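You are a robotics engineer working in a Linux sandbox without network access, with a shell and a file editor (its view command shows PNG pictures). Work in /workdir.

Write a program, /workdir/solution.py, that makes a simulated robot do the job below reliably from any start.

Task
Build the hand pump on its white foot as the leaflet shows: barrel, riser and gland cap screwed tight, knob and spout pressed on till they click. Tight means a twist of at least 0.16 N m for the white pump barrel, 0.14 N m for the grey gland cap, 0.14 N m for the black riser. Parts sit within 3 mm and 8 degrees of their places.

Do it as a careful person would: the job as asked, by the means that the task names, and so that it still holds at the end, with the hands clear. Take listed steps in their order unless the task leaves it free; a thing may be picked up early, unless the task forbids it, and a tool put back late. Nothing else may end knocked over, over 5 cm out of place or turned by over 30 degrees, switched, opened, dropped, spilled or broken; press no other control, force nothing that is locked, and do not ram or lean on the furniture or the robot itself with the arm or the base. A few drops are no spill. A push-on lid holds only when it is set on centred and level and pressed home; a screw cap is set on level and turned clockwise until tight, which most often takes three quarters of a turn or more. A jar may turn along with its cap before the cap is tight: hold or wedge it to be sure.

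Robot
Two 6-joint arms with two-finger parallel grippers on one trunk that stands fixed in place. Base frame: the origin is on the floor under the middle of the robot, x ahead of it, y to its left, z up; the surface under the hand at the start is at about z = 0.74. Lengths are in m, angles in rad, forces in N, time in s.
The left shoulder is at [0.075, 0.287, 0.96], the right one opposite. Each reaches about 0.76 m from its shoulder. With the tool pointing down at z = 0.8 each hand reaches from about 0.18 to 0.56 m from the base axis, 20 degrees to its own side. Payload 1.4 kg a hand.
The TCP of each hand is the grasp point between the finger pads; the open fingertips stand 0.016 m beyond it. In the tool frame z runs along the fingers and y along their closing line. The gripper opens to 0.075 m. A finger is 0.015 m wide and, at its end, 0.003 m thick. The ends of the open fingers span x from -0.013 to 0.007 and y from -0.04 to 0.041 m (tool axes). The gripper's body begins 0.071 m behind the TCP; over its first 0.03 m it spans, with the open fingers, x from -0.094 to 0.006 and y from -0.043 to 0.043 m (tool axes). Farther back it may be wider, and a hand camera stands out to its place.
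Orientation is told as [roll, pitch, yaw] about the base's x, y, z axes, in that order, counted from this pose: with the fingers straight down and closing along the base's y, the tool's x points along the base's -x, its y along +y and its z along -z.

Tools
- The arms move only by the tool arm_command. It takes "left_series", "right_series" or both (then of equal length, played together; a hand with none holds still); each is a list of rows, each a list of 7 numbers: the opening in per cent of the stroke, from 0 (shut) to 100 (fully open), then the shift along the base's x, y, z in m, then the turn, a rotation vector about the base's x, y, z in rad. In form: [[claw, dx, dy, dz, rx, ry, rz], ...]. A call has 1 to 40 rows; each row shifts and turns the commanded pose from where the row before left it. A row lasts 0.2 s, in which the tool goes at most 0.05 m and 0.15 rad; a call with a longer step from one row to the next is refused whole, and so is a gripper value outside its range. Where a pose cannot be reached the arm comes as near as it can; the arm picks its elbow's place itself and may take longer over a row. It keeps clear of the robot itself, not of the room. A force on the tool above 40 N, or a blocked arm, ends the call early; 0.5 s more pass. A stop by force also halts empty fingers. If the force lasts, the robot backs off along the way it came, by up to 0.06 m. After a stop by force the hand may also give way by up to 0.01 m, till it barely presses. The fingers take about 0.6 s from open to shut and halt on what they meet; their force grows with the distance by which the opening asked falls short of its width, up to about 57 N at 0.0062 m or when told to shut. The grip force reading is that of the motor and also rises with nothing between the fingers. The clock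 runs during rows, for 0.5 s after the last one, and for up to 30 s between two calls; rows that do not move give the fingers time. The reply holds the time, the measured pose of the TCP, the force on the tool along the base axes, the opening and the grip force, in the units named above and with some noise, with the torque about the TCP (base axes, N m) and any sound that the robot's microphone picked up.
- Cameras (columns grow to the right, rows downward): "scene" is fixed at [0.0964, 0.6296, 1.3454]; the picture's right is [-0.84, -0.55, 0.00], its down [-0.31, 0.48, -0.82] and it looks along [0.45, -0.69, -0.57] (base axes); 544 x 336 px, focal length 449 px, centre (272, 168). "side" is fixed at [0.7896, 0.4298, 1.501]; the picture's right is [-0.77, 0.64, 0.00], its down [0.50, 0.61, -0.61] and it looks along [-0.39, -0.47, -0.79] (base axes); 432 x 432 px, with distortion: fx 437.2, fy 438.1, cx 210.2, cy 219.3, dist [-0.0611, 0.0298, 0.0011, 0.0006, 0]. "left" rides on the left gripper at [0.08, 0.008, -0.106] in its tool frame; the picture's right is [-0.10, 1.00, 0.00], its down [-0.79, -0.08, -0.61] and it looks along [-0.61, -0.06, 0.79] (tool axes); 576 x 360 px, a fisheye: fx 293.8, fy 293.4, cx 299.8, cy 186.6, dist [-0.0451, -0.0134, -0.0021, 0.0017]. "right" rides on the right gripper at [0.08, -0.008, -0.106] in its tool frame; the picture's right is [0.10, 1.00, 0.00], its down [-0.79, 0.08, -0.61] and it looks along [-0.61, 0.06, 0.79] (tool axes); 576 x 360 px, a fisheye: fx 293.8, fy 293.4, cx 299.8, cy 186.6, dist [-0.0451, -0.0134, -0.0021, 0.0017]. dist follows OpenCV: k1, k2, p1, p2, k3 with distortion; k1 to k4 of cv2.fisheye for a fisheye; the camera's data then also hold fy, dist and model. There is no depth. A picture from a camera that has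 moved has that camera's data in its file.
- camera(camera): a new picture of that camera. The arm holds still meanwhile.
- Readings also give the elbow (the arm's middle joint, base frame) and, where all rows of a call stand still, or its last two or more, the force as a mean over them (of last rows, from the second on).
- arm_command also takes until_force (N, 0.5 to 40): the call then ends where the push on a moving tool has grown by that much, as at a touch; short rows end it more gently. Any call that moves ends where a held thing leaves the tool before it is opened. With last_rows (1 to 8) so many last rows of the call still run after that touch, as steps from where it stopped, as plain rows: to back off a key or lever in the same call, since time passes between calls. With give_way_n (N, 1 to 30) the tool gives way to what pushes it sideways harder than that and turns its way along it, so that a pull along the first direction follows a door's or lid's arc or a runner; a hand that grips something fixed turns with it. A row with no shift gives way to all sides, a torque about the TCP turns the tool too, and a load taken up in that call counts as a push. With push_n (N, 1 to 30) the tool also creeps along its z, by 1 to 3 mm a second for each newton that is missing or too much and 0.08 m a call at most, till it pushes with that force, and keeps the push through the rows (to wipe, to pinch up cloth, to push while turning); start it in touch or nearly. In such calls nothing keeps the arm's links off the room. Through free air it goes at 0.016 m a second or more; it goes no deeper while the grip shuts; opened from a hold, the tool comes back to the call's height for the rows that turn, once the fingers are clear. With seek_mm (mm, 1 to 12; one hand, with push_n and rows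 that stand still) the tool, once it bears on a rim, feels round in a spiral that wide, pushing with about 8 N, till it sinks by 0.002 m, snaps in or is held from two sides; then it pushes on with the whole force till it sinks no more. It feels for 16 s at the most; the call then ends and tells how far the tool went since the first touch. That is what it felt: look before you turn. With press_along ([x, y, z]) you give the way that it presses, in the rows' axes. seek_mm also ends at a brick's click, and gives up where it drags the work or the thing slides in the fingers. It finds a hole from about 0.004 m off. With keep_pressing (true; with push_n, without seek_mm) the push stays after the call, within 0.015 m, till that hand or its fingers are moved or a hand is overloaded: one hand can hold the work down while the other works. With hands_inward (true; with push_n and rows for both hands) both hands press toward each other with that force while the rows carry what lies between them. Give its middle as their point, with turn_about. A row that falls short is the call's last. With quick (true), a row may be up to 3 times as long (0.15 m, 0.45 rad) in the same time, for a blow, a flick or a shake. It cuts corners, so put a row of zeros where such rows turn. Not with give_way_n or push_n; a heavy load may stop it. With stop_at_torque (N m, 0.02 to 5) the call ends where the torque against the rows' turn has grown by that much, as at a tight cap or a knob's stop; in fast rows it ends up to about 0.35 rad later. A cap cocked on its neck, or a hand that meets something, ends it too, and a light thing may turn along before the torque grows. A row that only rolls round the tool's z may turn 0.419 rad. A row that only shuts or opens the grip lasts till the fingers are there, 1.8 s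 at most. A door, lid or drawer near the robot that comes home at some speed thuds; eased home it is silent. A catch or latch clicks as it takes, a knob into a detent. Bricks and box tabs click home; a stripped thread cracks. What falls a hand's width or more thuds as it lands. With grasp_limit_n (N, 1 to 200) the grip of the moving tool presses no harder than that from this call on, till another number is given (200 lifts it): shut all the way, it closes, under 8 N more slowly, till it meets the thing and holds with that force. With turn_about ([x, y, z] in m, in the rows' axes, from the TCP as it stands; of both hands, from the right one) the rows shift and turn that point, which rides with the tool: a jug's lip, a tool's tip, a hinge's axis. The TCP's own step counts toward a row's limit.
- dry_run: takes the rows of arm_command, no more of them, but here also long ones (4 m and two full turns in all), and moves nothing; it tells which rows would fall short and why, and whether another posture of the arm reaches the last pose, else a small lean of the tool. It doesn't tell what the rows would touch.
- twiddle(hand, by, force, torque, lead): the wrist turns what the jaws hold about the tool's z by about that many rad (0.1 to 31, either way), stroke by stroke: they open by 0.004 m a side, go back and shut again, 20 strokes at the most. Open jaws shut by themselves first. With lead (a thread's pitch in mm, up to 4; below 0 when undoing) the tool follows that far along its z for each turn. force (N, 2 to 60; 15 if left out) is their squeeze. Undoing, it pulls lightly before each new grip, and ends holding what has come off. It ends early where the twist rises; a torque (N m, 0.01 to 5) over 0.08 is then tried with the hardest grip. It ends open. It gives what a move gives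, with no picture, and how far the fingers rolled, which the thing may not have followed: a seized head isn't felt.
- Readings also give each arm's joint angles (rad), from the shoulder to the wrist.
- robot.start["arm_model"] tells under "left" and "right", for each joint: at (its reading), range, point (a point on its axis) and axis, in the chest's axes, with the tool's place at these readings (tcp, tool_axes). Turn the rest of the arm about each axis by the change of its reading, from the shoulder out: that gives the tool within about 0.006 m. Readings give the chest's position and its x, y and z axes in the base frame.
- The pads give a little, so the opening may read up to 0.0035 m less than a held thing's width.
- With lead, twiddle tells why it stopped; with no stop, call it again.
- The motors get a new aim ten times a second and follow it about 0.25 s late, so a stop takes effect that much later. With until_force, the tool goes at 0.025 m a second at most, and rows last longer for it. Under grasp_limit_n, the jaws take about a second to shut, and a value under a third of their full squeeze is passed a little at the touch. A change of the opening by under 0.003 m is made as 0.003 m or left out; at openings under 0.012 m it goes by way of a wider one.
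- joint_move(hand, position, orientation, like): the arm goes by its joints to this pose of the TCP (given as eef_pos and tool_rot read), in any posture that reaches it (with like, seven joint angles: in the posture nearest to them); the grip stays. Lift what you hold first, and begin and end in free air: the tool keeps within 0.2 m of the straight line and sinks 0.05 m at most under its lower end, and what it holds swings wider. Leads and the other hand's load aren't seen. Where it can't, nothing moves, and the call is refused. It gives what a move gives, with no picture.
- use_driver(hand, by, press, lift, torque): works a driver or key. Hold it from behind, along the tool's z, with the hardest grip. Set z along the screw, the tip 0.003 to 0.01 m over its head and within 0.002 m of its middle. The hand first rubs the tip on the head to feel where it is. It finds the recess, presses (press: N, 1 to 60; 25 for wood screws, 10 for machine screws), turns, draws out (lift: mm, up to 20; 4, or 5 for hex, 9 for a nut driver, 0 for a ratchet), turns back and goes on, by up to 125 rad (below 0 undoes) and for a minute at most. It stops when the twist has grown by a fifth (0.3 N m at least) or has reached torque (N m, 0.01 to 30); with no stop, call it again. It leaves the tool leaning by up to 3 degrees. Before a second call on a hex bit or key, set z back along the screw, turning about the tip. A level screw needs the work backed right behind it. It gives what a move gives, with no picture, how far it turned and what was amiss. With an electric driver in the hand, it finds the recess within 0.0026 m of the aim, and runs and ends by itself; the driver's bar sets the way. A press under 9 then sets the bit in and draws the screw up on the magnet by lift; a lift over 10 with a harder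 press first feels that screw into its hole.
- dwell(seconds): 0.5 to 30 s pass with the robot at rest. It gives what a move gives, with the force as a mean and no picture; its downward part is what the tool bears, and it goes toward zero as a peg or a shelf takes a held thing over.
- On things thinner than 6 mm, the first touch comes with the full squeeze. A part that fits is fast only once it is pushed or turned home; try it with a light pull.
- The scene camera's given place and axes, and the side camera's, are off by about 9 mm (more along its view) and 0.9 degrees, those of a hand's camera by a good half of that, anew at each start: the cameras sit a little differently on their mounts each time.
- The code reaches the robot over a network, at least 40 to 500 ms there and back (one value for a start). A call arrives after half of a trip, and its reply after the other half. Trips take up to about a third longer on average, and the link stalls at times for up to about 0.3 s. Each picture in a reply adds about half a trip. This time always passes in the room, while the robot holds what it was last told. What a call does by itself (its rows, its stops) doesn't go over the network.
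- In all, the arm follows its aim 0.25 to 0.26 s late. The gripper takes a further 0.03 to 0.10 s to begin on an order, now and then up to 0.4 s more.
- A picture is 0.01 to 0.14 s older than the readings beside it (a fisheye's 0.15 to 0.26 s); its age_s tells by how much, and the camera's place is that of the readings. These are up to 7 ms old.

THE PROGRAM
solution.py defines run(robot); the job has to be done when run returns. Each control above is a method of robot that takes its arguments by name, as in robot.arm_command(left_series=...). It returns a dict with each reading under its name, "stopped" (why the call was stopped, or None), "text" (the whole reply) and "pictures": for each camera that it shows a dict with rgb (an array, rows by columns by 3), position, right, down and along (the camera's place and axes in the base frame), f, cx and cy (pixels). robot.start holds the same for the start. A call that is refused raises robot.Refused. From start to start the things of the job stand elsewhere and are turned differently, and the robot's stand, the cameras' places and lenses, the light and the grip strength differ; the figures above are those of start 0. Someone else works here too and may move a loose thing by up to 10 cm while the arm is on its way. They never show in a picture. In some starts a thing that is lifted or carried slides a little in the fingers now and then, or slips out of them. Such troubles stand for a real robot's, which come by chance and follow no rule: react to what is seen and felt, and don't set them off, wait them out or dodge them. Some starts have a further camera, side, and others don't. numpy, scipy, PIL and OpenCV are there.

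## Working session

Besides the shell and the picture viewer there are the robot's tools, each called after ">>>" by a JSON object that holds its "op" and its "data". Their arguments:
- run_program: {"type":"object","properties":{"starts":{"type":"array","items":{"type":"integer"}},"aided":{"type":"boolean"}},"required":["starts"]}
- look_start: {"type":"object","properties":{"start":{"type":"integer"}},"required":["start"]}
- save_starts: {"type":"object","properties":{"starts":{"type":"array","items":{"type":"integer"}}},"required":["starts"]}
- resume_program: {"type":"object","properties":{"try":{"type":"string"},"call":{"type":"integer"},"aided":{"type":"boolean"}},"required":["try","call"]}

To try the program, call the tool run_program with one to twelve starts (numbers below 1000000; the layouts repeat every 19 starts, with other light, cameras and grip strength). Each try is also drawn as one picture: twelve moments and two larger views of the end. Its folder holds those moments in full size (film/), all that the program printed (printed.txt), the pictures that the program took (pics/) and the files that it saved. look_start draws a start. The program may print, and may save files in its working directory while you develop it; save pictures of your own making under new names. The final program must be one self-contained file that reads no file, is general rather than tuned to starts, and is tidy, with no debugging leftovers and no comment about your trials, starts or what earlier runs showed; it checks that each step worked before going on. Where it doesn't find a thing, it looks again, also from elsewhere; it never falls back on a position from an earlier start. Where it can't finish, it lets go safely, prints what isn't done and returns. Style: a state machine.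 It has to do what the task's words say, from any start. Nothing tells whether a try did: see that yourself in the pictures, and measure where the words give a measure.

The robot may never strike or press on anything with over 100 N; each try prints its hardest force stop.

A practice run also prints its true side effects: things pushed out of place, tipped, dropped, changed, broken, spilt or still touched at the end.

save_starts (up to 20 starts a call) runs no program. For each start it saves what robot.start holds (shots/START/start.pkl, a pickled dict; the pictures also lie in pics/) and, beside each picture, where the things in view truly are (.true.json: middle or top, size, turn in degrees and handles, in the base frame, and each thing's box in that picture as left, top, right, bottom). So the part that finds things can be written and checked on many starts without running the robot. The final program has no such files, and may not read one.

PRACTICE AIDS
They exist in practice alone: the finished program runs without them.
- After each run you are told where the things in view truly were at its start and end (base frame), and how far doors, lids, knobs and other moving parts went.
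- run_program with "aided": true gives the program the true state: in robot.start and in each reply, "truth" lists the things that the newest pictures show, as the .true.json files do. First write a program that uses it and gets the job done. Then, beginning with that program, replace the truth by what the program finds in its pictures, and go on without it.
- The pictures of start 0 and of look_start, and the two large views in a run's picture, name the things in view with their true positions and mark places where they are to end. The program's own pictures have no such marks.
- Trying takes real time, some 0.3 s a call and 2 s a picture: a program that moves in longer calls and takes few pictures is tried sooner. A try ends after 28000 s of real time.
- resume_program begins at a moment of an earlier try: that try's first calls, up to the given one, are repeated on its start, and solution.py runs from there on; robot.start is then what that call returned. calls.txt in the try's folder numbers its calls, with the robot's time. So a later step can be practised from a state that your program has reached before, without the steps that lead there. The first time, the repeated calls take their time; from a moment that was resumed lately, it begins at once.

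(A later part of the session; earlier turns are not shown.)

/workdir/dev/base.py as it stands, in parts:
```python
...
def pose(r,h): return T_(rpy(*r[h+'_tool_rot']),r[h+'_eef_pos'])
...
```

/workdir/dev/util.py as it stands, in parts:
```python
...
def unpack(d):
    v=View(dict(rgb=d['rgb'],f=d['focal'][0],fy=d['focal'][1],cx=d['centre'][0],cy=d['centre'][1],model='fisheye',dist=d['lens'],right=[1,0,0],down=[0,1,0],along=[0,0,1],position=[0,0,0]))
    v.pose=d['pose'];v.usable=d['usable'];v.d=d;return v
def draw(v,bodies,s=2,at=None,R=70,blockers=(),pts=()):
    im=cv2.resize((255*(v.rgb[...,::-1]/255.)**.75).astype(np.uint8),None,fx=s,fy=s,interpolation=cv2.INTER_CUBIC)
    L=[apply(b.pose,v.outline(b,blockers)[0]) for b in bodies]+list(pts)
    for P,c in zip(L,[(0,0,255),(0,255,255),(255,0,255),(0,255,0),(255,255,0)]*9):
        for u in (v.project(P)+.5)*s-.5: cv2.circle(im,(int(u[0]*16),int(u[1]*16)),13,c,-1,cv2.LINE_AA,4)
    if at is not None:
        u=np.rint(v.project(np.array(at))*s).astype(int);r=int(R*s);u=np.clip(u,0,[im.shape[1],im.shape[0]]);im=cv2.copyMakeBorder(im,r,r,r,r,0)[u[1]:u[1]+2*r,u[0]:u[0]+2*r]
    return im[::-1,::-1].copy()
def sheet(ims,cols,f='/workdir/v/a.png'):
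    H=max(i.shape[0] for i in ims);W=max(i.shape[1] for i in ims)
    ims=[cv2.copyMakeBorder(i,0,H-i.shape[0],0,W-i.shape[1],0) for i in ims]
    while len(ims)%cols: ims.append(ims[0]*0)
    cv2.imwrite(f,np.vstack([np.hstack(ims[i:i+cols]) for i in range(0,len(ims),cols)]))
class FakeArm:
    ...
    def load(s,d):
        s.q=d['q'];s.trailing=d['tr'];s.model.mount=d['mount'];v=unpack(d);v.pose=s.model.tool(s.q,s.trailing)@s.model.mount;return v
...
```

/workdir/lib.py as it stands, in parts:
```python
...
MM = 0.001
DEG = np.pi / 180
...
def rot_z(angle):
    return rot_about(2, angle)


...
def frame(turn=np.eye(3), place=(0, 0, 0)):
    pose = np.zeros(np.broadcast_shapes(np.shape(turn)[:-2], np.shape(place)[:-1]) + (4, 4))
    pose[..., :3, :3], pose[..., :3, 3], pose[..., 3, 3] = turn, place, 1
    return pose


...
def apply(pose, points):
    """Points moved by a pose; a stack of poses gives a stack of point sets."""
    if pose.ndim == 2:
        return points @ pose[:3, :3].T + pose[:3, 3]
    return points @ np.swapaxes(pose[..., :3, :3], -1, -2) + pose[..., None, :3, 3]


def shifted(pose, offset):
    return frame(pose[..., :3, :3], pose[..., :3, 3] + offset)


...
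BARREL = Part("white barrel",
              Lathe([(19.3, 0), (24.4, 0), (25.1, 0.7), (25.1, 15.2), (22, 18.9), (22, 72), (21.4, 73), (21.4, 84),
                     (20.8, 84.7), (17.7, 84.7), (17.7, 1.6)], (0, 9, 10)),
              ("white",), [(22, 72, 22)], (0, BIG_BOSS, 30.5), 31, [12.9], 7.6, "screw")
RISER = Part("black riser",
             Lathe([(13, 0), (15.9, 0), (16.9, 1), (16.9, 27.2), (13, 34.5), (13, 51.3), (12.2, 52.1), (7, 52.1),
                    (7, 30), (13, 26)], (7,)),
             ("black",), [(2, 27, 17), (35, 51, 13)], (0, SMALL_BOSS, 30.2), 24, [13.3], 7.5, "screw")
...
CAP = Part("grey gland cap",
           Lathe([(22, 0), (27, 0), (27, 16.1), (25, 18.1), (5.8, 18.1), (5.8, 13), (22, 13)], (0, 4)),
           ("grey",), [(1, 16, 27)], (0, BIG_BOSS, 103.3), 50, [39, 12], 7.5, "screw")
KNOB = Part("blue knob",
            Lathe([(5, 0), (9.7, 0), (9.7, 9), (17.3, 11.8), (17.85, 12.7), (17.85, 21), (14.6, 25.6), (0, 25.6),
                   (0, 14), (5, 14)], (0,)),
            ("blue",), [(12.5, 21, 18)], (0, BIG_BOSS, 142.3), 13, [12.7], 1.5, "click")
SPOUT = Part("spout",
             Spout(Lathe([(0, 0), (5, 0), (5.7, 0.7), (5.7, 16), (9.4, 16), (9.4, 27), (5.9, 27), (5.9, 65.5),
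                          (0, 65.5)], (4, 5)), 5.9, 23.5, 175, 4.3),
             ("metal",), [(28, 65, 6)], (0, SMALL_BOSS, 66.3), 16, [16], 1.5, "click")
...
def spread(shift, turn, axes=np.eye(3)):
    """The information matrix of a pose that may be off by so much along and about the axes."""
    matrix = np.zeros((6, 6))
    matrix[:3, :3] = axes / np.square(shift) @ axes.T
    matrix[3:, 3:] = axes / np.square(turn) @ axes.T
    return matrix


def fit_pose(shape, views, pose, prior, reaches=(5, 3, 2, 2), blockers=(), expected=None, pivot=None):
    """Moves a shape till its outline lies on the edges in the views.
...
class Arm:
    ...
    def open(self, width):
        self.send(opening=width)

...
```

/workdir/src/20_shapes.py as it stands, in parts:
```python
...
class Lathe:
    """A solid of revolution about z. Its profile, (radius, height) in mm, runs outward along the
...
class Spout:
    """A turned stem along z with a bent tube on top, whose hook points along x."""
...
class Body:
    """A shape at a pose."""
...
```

View /workdir/v/a.png

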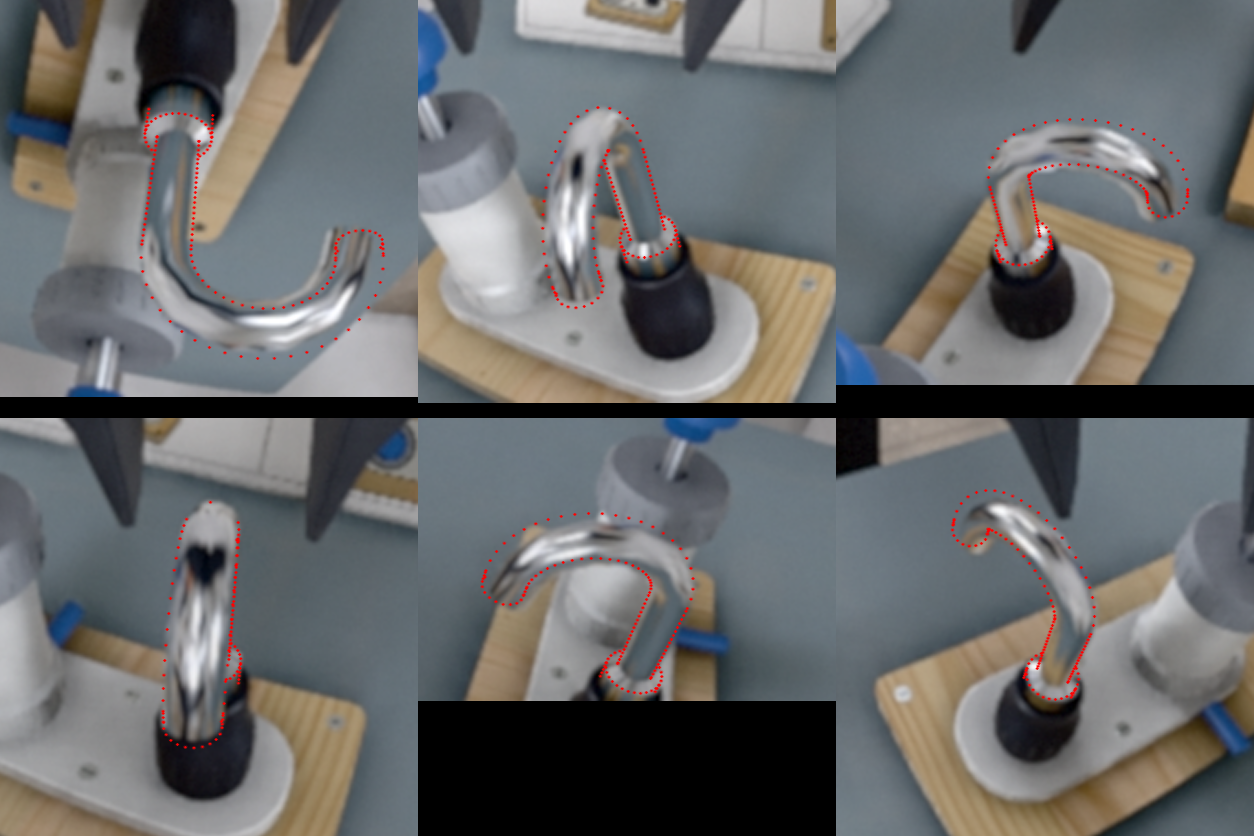

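```bash
cd /workdir; cat > dev/t.py <<'E'
from util import *
from scipy.optimize import minimize
D=[]
for run,yaw,ns in (('030_start3',-165.5,(719,721,723,736,738,740,754,756,769,771)),('028_start0',-179,(789,791,794,821)),('030_start4',75,(781,783)),('030_start6',-90,(741,744))):
    foot,REC,built=pickle.load(open(f'/workdir/runs/{run}/log.pkl','rb'));R={d['n']:d for d in REC}
    for n in ns:
        v=unpack(R[n]);B=[Body(p.shape,built[p.name]) for p in (RISER,BARREL,CAP,KNOB)]
        f=fit_pose(RISER.shape,[v],built[RISER.name],spread(.7*MM,.1*DEG),(3,2,2),B[1:]+[Body(SPOUT.shape,foot@frame(rot_z(yaw*DEG),SPOUT.seat))])
        D.append((v,shifted(foot@frame(rot_z(yaw*DEG),SPOUT.seat),f.pose[:3,3]-built[RISER.name][:3,3]),B))
def make(h,R,sw,tail,r=5.9,c=27,cr=9.4): return Spout(Lathe([(0,0),(5,0),(5.7,.7),(5.7,16),(cr,16),(cr,c),(r,c),(r,h),(0,h)],(4,5)),r,R,sw,tail)
def score(x):
    S=make(*x);return np.mean([fit_pose(S,[v],P,spread(.25*MM,[.3*DEG,.3*DEG,1*DEG]),(3,1.5),B[:1]).support for v,P,B in D])
x=np.array([63,22.5,175,4.3,5.9,27,9.4]);best=score(x);print(score([65.5,23.5,175,4.3]),best)
for st in (1,.5):
  for rep in range(2):
    for i,s in enumerate((1,.6,8,2,.2,.6,.2)):
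        for sg in (1,-1):
            while True:
                y=x.copy();y[i]+=sg*s*st;c=score(y)
                if c>best+.0005: x,best=y,c
                else: break
    print(x,best,flush=True)
S=make(*x);sheet([draw(v,[Body(S,P)],2.2,apply(P,S.middle),95,B) for v,P,B in [D[i] for i in (0,2,4,5,11,15)]],3)
E
python dev/t.py
```

```text
0.4899884309658033 0.5316944059692937
[ 64.   22.5 175.    4.3   5.7  27.    9.4] 0.5693159835965574
[ 65.   22.5 175.    4.3   5.7  27.6   9.4] 0.5792351083778253
[ 65.   22.5 175.    4.3   5.7  27.6   9.4] 0.5792351083778253
[ 65.   22.5 175.    4.3   5.7  27.6   9.4] 0.5792351083778253
```

View /workdir/v/a.png

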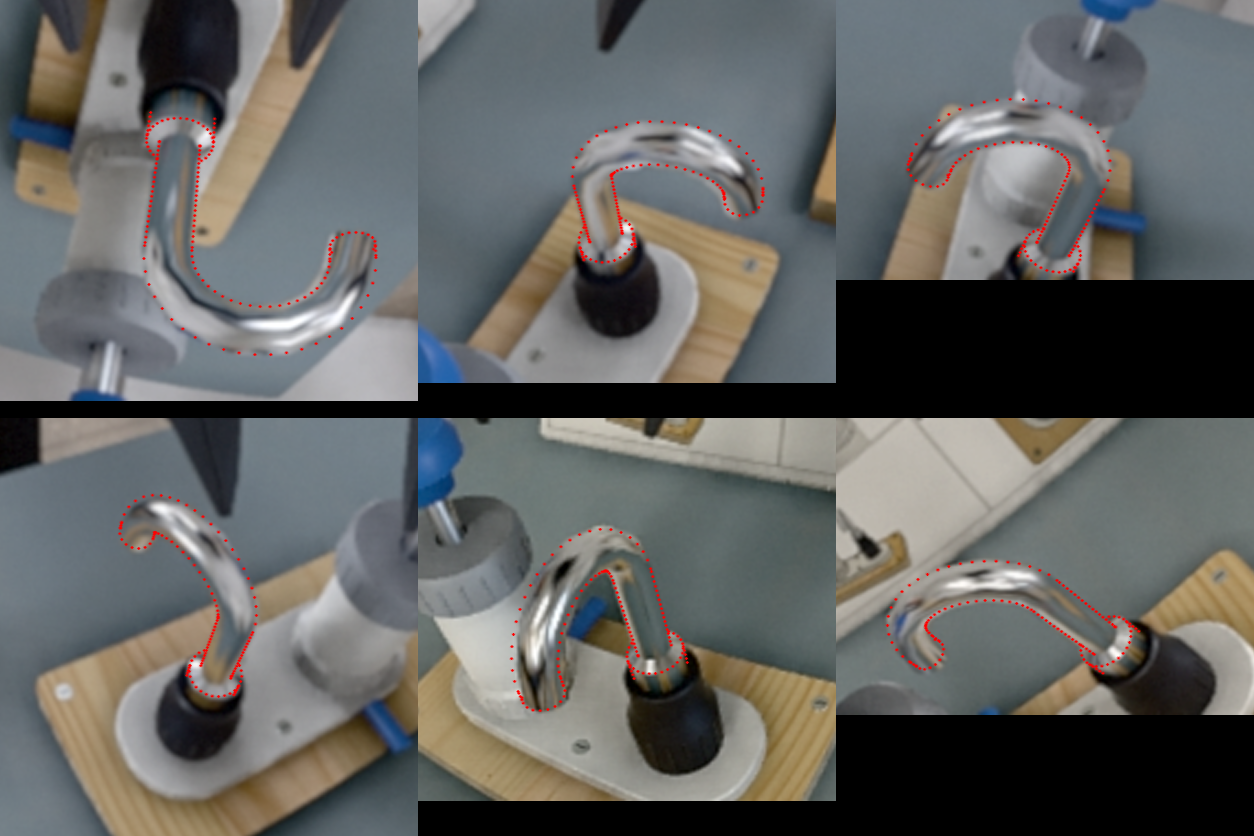

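```bash
cd /workdir && wc -l src/*.py && cat src/80_job.py
```

```text
   139 src/10_geometry.py
   192 src/20_shapes.py
   108 src/25_models.py
    72 src/27_parts.py
   187 src/30_vision.py
    68 src/40_arm.py
   269 src/45_motion.py
    85 src/50_foot.py
    98 src/55_colours.py
   117 src/60_finding.py
   315 src/70_bench.py
   289 src/75_planning.py
   391 src/80_job.py
  2330 total
# ---------------------------------------------------------------------------- the job

# Offsets at which to try a hole, along and across the camera's line of sight.
PECKS = MM * np.array([(0, 0), (0, 0), (2, 0), (-2, 0), (4, 0), (-4, 0), (1, 1.5), (-1, -1.5), (1, -1.5), (-1, 1.5),
                       (3, 1.3), (-3, -1.3), (3, -1.3), (-3, 1.3), (6, 0), (-6, 0)])


class Job:
    """The state machine. Each state is a method that returns the next one; a step that fails
    raises Trouble, which leads to the state recover."""
    PATIENCE = 10
    CARRY_FORCE, PRESS_GRIP, HOME_FORCE, PART_WEIGHT = 28, 200, 33, 0.25
    TIGHT, SLIP_TWIST, PITCH = 0.26, 0.55, 2.5 * MM

    def __init__(self, robot):
        self.robot, self.bench = robot, Bench(robot)
        self.todo, self.after_barrel = list(PARTS), list(PARTS[PARTS.index(BARREL) + 1:])
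        self.part = self.outlook = self.grasps = self.start = self.legs = self.arm = None
        self.taken = self.reach = None  # the reach that took the part; the one that the fingers are in
        self.fastened = False
        self.troubles, self.plans = [], 0

    def run(self):
        state = self.survey
        while state:
            try:
                state = state()
            except (Trouble, self.robot.Refused) as trouble:
                self.troubles.append(str(trouble))
                state = self.recover if len(self.troubles) < self.PATIENCE + 5 else None
        if self.todo:
            print(f"Not done: {', '.join(part.name for part in self.todo)}. Last trouble: {self.troubles[-1]}.")

    # ---- finding and taking a part

    def survey(self):
        self.bench.survey()
        return self.next_part

    def next_part(self):
        """Turns to the next part. Before the barrel stands, those that it would shut in are moved."""
        bench = self.bench
        if not self.todo:
            return self.finish
        self.part, self.outlook = self.todo[0], bench
        while self.part is BARREL and self.after_barrel:
            part = self.after_barrel.pop()
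            later = bench.foresee(PARTS[:PARTS.index(part)])
            if (part in bench.loose or bench.hunt(part)) and shut_in(part, bench, later):
                self.part, self.outlook = part, later
        self.grasps, self.troubles, self.plans, self.legs = Grasps(self.part), [], 0, []
        return self.locate

    def locate(self):
        if self.part not in self.bench.loose and not self.bench.hunt(self.part):
            raise Trouble("it wasn't found")
        return self.plan

    def plan(self):
        bench = self.bench
        self.start = Stand(bench, self.grasps, bench.loose[self.part].pose)
        self.start.check()
        if not self.route(self.start.costs + self.grasps.costs):
            raise Trouble("no grasp takes it to its place")
        return self.approach

    def approach(self):
        """Goes near the part and makes sure of how it lies, before the fingers go round it."""
        bench, part, leg = self.bench, self.part, self.legs[0]
        view = self.draw_near(self.start.grasp(leg.hand, leg.kind))
        bench.review(view, without=part)
        old, bodies = bench.loose[part], bench.bodies(without=part)
        middle = apply(old.pose, part.shape.middle)
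        same = measure(part, [view], old.pose, resting(2 * MM, 2 * DEG), bodies, (7, 5, 3, 2, 2))
        rivals = search_part(part, [view], bench.ground, bodies, middle)
        new = rivals[0] if rivals and rivals[0].merit > same.merit + 0.1 else same
        if new.merit < 0.33:
            bench.lose(part)
            raise Trouble("it is no longer there")
        bench.loose[part] = new
        if new is not same:
            return self.plan
        self.start.pose = new.pose
        return self.pick if self.start.grasp(leg.hand, leg.kind) else self.plan

    def pick(self):
        bench, part, leg = self.bench, self.part, self.legs[0]
        reach = self.reach = self.start.grasp(leg.hand, leg.kind)
        arm, grasp = reach.arm, inverse(self.start.pose) @ reach.tool
        self.go_in(reach, 0.5)
        view = bench.look(arm)
        fit = fit_pose(part.shape, [view], self.start.pose, spread([2 * MM, 2 * MM, MM], [0.7 * DEG, 0.7 * DEG, 2 * DEG]),
                       (7, 5, 3, 2, 2), bench.bodies(without=part))
        if fit.support * min(1, 0.3 + colour_share(part, view, fit.pose, [])) < 0.25:
            raise Trouble("it moved away")
        pose = arm.correction(view) @ fit.pose
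        if arm.straight(pose @ grasp) > 2.5 * MM and arm.straight(pose @ grasp) > 5 * MM:
            raise Trouble("the fingers didn't get round it")
        self.close_on(reach, self.CARRY_FORCE)
        held = inverse(arm.tool) @ pose
        pivot = held[:3, 3] + held[:3, 2] * (-held[:3, 3] @ held[:3, 2])
        held = shifted(turned_about(held, pivot, rot_between(held[:3, 2], held[:3, 2] * [1, 0, 1])), pivot * [0, -1, 0])
        del bench.loose[part]
        bench.hold, self.taken, self.reach = Hold(part, arm, held, arm.width), reach, None
        self.fastened = arm.clicked = False
        arm.lag.load(self.PART_WEIGHT)
        arm.straight(shifted(arm.tool, 45 * MM * unit(UP + 0.3 * reach.way)), step=7 * MM)
        self.check_hold()
        return self.carry

    def carry(self):
        """Plans anew for the grasp that the hand has in fact."""
        hold = self.bench.hold
        self.grasps.adopt(hold)
        taken = np.full((2, len(self.grasps.costs)), np.inf)
        taken[HANDS.index(hold.arm.hand), 0] = 0
        if not self.route(taken):
            self.note("it can't be put anywhere as it is held")
            return self.put_back
        return self.set_in if self.legs[0].goal.seat else self.set_down

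    # ---- putting it in

    def set_down(self):
        """Leaves the part on the table, to be taken anew."""
        bench, hold, stand = self.bench, self.bench.hold, self.legs[0].goal
        arm, reach = hold.arm, stand.grasp(hold.arm.hand, 0)
        pose = reach.tool @ hold.pose
        view = self.hover(shifted(pose, 30 * MM * UP))
        if view is None:
            return self.carry
        tool = arm.correction(view) @ pose @ inverse(hold.pose)
        arm.straight(shifted(tool, 6 * MM * UP))
        arm.straight(shifted(tool, -3 * MM * UP), step=2 * MM, free=False)
        arm.straight(arm.tool, free=False)
        bench.loose[hold.part] = Sighting(pose, resting(2 * MM, 3 * DEG))
        self.let_go(reach)
        return self.plan if self.part is self.todo[0] else self.next_part

    def put_back(self):
        """Lowers the part where it was taken, however it sits in the fingers now."""
        bench, hold, reach = self.bench, self.bench.hold, self.taken
        lowest = apply(reach.tool @ hold.pose, hold.part.skin)[:, 2].min()
        tool = shifted(reach.tool, max(0, TABLE_Z - lowest) * UP)
        bench.travel(hold.arm, hold.arm.model.joints(shifted(tool, 40 * MM * UP))[0])
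        hold.arm.straight(tool, free=False)
        bench.traces[hold.part] = tool[:3, 3]
        self.let_go(reach)
        return self.recover

    def set_in(self):
        """Lines the part up over its seat and lowers it. Where it bears on a rim, it is lifted and
        tried again a little to the side."""
        bench, hold, part = self.bench, self.bench.hold, self.part
        arm, reach = hold.arm, self.legs[0].goal.grasp(hold.arm.hand, 0)
        seat = frame((reach.tool @ hold.pose)[:3, :3], apply(bench.foot, part.seat))
        view = self.hover(shifted(seat, (part.entry + 18 * MM) * UP))
        if view is None:
            return self.carry
        lowest, correction = bench.lowest_hold(seat, reach.opening), arm.correction(view)
        tool = correction @ seat @ inverse(hold.pose)
        sight = unit((seat[:3, 3] - view.eye) * [1, 1, 0])

        def offset():
            return (arm.tool @ hold.pose - tool @ hold.pose)[:3, 3]

        for rim, host in zip(part.rims, HOSTS[part]):
            aside = bench.sight_opening(view, host)
            for peck in PECKS @ [sight, np.cross(UP, sight)]:
                above = arm.settle(shifted(tool, aside + peck + (rim + 5 * MM) * UP), -UP, hold.pose[:3, 3])
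                arm.straight(shifted(above, -11 * MM * UP), start=above, free=False)
                if offset()[2] > rim - 3 * MM:
                    arm.push([shifted(above, (offset()[2] - rim - 5 * MM) * UP)] * 3, seat[:3, 3], 4)
                self.feel_hold()
                if offset()[2] < rim - 3 * MM:
                    break
            else:
                raise Trouble("it doesn't go in")
        arm.straight(shifted(tool, offset() * [1, 1, 0] + lowest * UP), free=False)
        if part.joint != "loose" or offset()[2] > lowest + 4 * MM:
            arm.push([arm.tool] * 3, seat[:3, 3], 4)
        bench.built[part], self.reach = shifted(seat, offset()[2] * UP), reach
        if part.joint == "click":
            return self.press
        self.let_go(reach)
        return self.screw if part.joint == "screw" else self.verify

    def press(self):
        """Presses the part on, harder and harder till it clicks."""
        pose = self.bench.built[self.part]
        reach = self.reach or self.reach_seated(pose, -SPINS[1])[0]
        arm = reach.arm
        arm.grip(self.PRESS_GRIP)
        tool = arm.tool
        for force in range(10, 46, 5):
            arm.push([tool] * 2, pose[:3, 3], force)
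            if arm.clicked or arm.reply[f"{arm.hand}_force"][2] > self.HOME_FORCE:
                self.fastened = True
                break
        self.bench.built[self.part] = frame(pose[:3, :3], apply(self.bench.foot, self.part.seat))
        self.let_go(reach)
        return self.verify

    def screw(self):
        """Turns the part in strokes till the twist has grown by enough over that of a free stroke."""
        bench, part = self.bench, self.part
        seat = bench.seat(part)
        height = np.clip(bench.built[part][2, 3] - seat[2, 3], 0, part.perch)
        reach, turns = self.reach_seated(seat, -105 * DEG, height)
        arm, centre = reach.arm, seat[:3, 3]
        free = [list(self.stroke(reach, turns, centre, 0))]
        tight = False
        while not tight and len(free) * -turns[-1] < 2 * np.pi * (part.perch / self.PITCH + 2):
            arm.glide([turned_about(reach.tool, centre, rot_z(turn)) for turn in np.linspace(turns[-1], 0, 3 * len(turns))])
            self.close_on(reach, self.SLIP_TWIST / (0.62 * reach.width))
            twists = []
            for twist, usual in zip(self.stroke(reach, turns, centre, 4), np.median(free, axis=0)):
                twists.append(twist)
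                tight = twist - usual > self.TIGHT
                if tight:
                    break
            free.append(twists)
            arm.straight(arm.tool, free=False)
            arm.open(reach.opening)
            sunk = min(height, self.PITCH * -turns[-1] / (2 * np.pi))
            height, reach.tool = height - sunk, shifted(reach.tool, -sunk * UP)
        arm.glide([turned_about(reach.tool, centre, rot_z(turn)) for turn in np.linspace(turns[len(twists)], 0, 3 * len(turns))])
        bench.built[part], self.fastened = seat, tight
        self.let_go(reach)
        return self.verify

    def swivel(self):
        """Turns the seated spout toward its heading."""
        bench, pose = self.bench, self.bench.built[self.part]
        reach, turns = self.reach_seated(pose, difference(bench.seat(self.part), pose)[5])
        self.close_on(reach, self.CARRY_FORCE)
        for _ in self.stroke(reach, turns, pose[:3, 3], 0):
            pass
        turn = difference(reach.arm.tool, reach.tool)[5]
        bench.built[self.part] = pose @ frame(rot_z(turn))
        self.let_go(reach)
        return self.verify

    def verify(self):
        """Looks how the part sits, from more sides where in doubt, and goes on by what it lacks."""
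        bench, part = self.bench, self.part
        seat, views = bench.seat(part), [bench.look(self.arm)]
        for steepness in (0.6, 0.8, None):
            sighting = bench.sight_built(part, views)
            height, turn = difference(sighting.pose, seat)[[2, 5]]
            lean = angle_between(sighting.pose[:3, 2], UP)
            seated = sighting.merit > 0.33 and abs(height) < 2 * MM and lean < 5 * DEG
            if not steepness or seated and len(views) > 1:
                break
            views += bench.look_at(apply(seat, UP * part.shape.height), steepness=steepness, unlike=views)
        bench.built[part] = sighting.pose
        if seated and (self.fastened or part.joint == "loose"):
            if not part.round and abs(turn) > 4 * DEG:
                self.note("it points aside")
                return self.swivel
            bench.built[part] = seat if part.round else sighting.pose
            self.todo.pop(0)
            return self.next_part
        self.note("it doesn't sit right")
        if sighting.merit > 0.33 and part.joint != "loose" and height < part.perch + 2.5 * MM:
            return self.screw if part.joint == "screw" else self.press
        bench.lose(part)
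        if sighting.merit > 0.33:
            bench.loose[part] = sighting
        return self.locate

    # ---- trouble and the end

    def note(self, trouble):
        self.troubles.append(trouble)
        if len(self.troubles) > self.PATIENCE:
            raise Trouble(trouble)

    def recover(self):
        """Gets the hand clear, and goes back to the first step that is in doubt. When patience is
        at an end, the part is laid down and the work ends."""
        bench, arm, reach = self.bench, self.arm, self.reach
        patient = self.part and len(self.troubles) <= self.PATIENCE
        if self.legs:
            self.grasps.shun(self.legs[0].kind)
        if reach:
            self.let_go(reach)
        elif bench.hold:
            arm.follow([arm.q], free=False, hold=4)
            if arm.width > 0.5 * bench.hold.width:
                arm.straight(shifted(arm.tool, 25 * MM * UP), step=6 * MM)
                self.check_hold()
                return self.carry if patient and len(self.troubles) % 3 else self.put_back
            bench.traces[self.part], bench.hold = arm.tool[:3, 3], None
            arm.lag.load(0)
            arm.open(self.taken.opening)
        if not patient:
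            return self.finish
        return self.verify if self.part in bench.built else self.locate

    def finish(self):
        for arm in self.bench.arms.values():
            self.bench.park(arm)

    # ---- moves that the states share

    def route(self, taken):
        """Plans the legs, given what each grasp costs to begin with. Returns whether there are any."""
        self.plans += 1
        if self.plans > 4 * self.PATIENCE:
            raise Trouble("it doesn't get any nearer to its place")
        self.legs = plan_route(self.outlook, self.grasps, taken)[0]
        return bool(self.legs)

    def draw_near(self, reach):
        """Takes the hand to the outer end of a reach. Returns the picture from there."""
        bench, outside = self.bench, reach.outside()
        arm = self.arm = bench.turn_to(reach.arm.hand)
        q = arm.model.joints(outside)[0]
        wide = bench.room(arm, outside[None], q[None], Arm.STROKE, bench.bodies())[0] > 8 * MM
        arm.opening = Arm.STROKE if wide else reach.opening
        bench.travel(arm, q)
        return bench.look(arm)

    def go_in(self, reach, share):
        """Lines the open fingers up outside, and takes them in till this share of the way is left."""
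        arm = reach.arm
        arm.open(reach.opening)
        if norm(np.cross(arm.tool[:3, 3] - reach.tool[:3, 3], reach.way)) > 2 * MM:
            arm.settle(reach.outside(), -reach.way, tolerance=2 * MM)
        if arm.straight(reach.outside(share), step=5 * MM) > 7 * MM:
            raise Trouble("the fingers met something")

    def close_on(self, reach, force):
        reach.arm.grip(force)
        if not -5 * MM < reach.arm.width - reach.width < 8 * MM:
            raise Trouble("the fingers missed it")

    def let_go(self, reach):
        arm = reach.arm
        arm.straight(arm.tool, free=False)
        arm.open(reach.opening)
        arm.lag.load(0)
        self.bench.hold, self.reach = None, reach
        arm.straight(shifted(arm.tool, STANDOFF * reach.way), step=6 * MM)
        self.reach = None

    def feel_hold(self):
        hold = self.bench.hold
        if hold.arm.width < 0.5 * hold.width:
            raise Trouble("it slipped out")

    def check_hold(self):
        """Looks whether the part is still in the fingers, and how it sits there."""
        self.feel_hold()
        view = self.bench.look(self.bench.hold.arm)
        self.bench.sight_hold(view)
        return view

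    def hover(self, pose):
        """Carries the part to this pose. Returns the picture from there, or None if the part has
        slid in the fingers so far that the plan has to be made anew."""
        hold = self.bench.hold
        before = hold.pose
        self.bench.travel(hold.arm, hold.arm.model.joints(pose @ inverse(before))[0])
        view = self.check_hold()
        slide = difference(hold.pose, before)
        return view if norm(slide[:3]) < 3.5 * MM and norm(slide[3:]) < 4 * DEG else None

    def reach_seated(self, pose, angle, height=0.0):
        """Puts open fingers round the part on its seat, so that they can turn it through the angle
        or some of it. Returns that reach and the turns that it allows."""
        reach, turns = plan_stroke(self.bench, self.grasps, pose, angle)
        reach.tool = shifted(reach.tool, height * UP)
        view = self.draw_near(reach)
        self.reach = reach
        reach.tool = reach.arm.correction(view) @ reach.tool
        self.go_in(reach, 0)
        return reach, turns

    def stroke(self, reach, turns, centre, force):
        """Turns the hand about the vertical through the centre, and yields the twist after each step."""
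        for start, end in zip(turns, turns[1:]):
            tools = [turned_about(reach.tool, centre, rot_z(turn)) for turn in np.linspace(start, end, 5)[1:]]
            if not reach.arm.push(tools, centre, force):
                raise Trouble("the hand was stopped in a stroke")
            yield reach.arm.twist_about(centre)


def run(robot):
    Job(robot).run()
```

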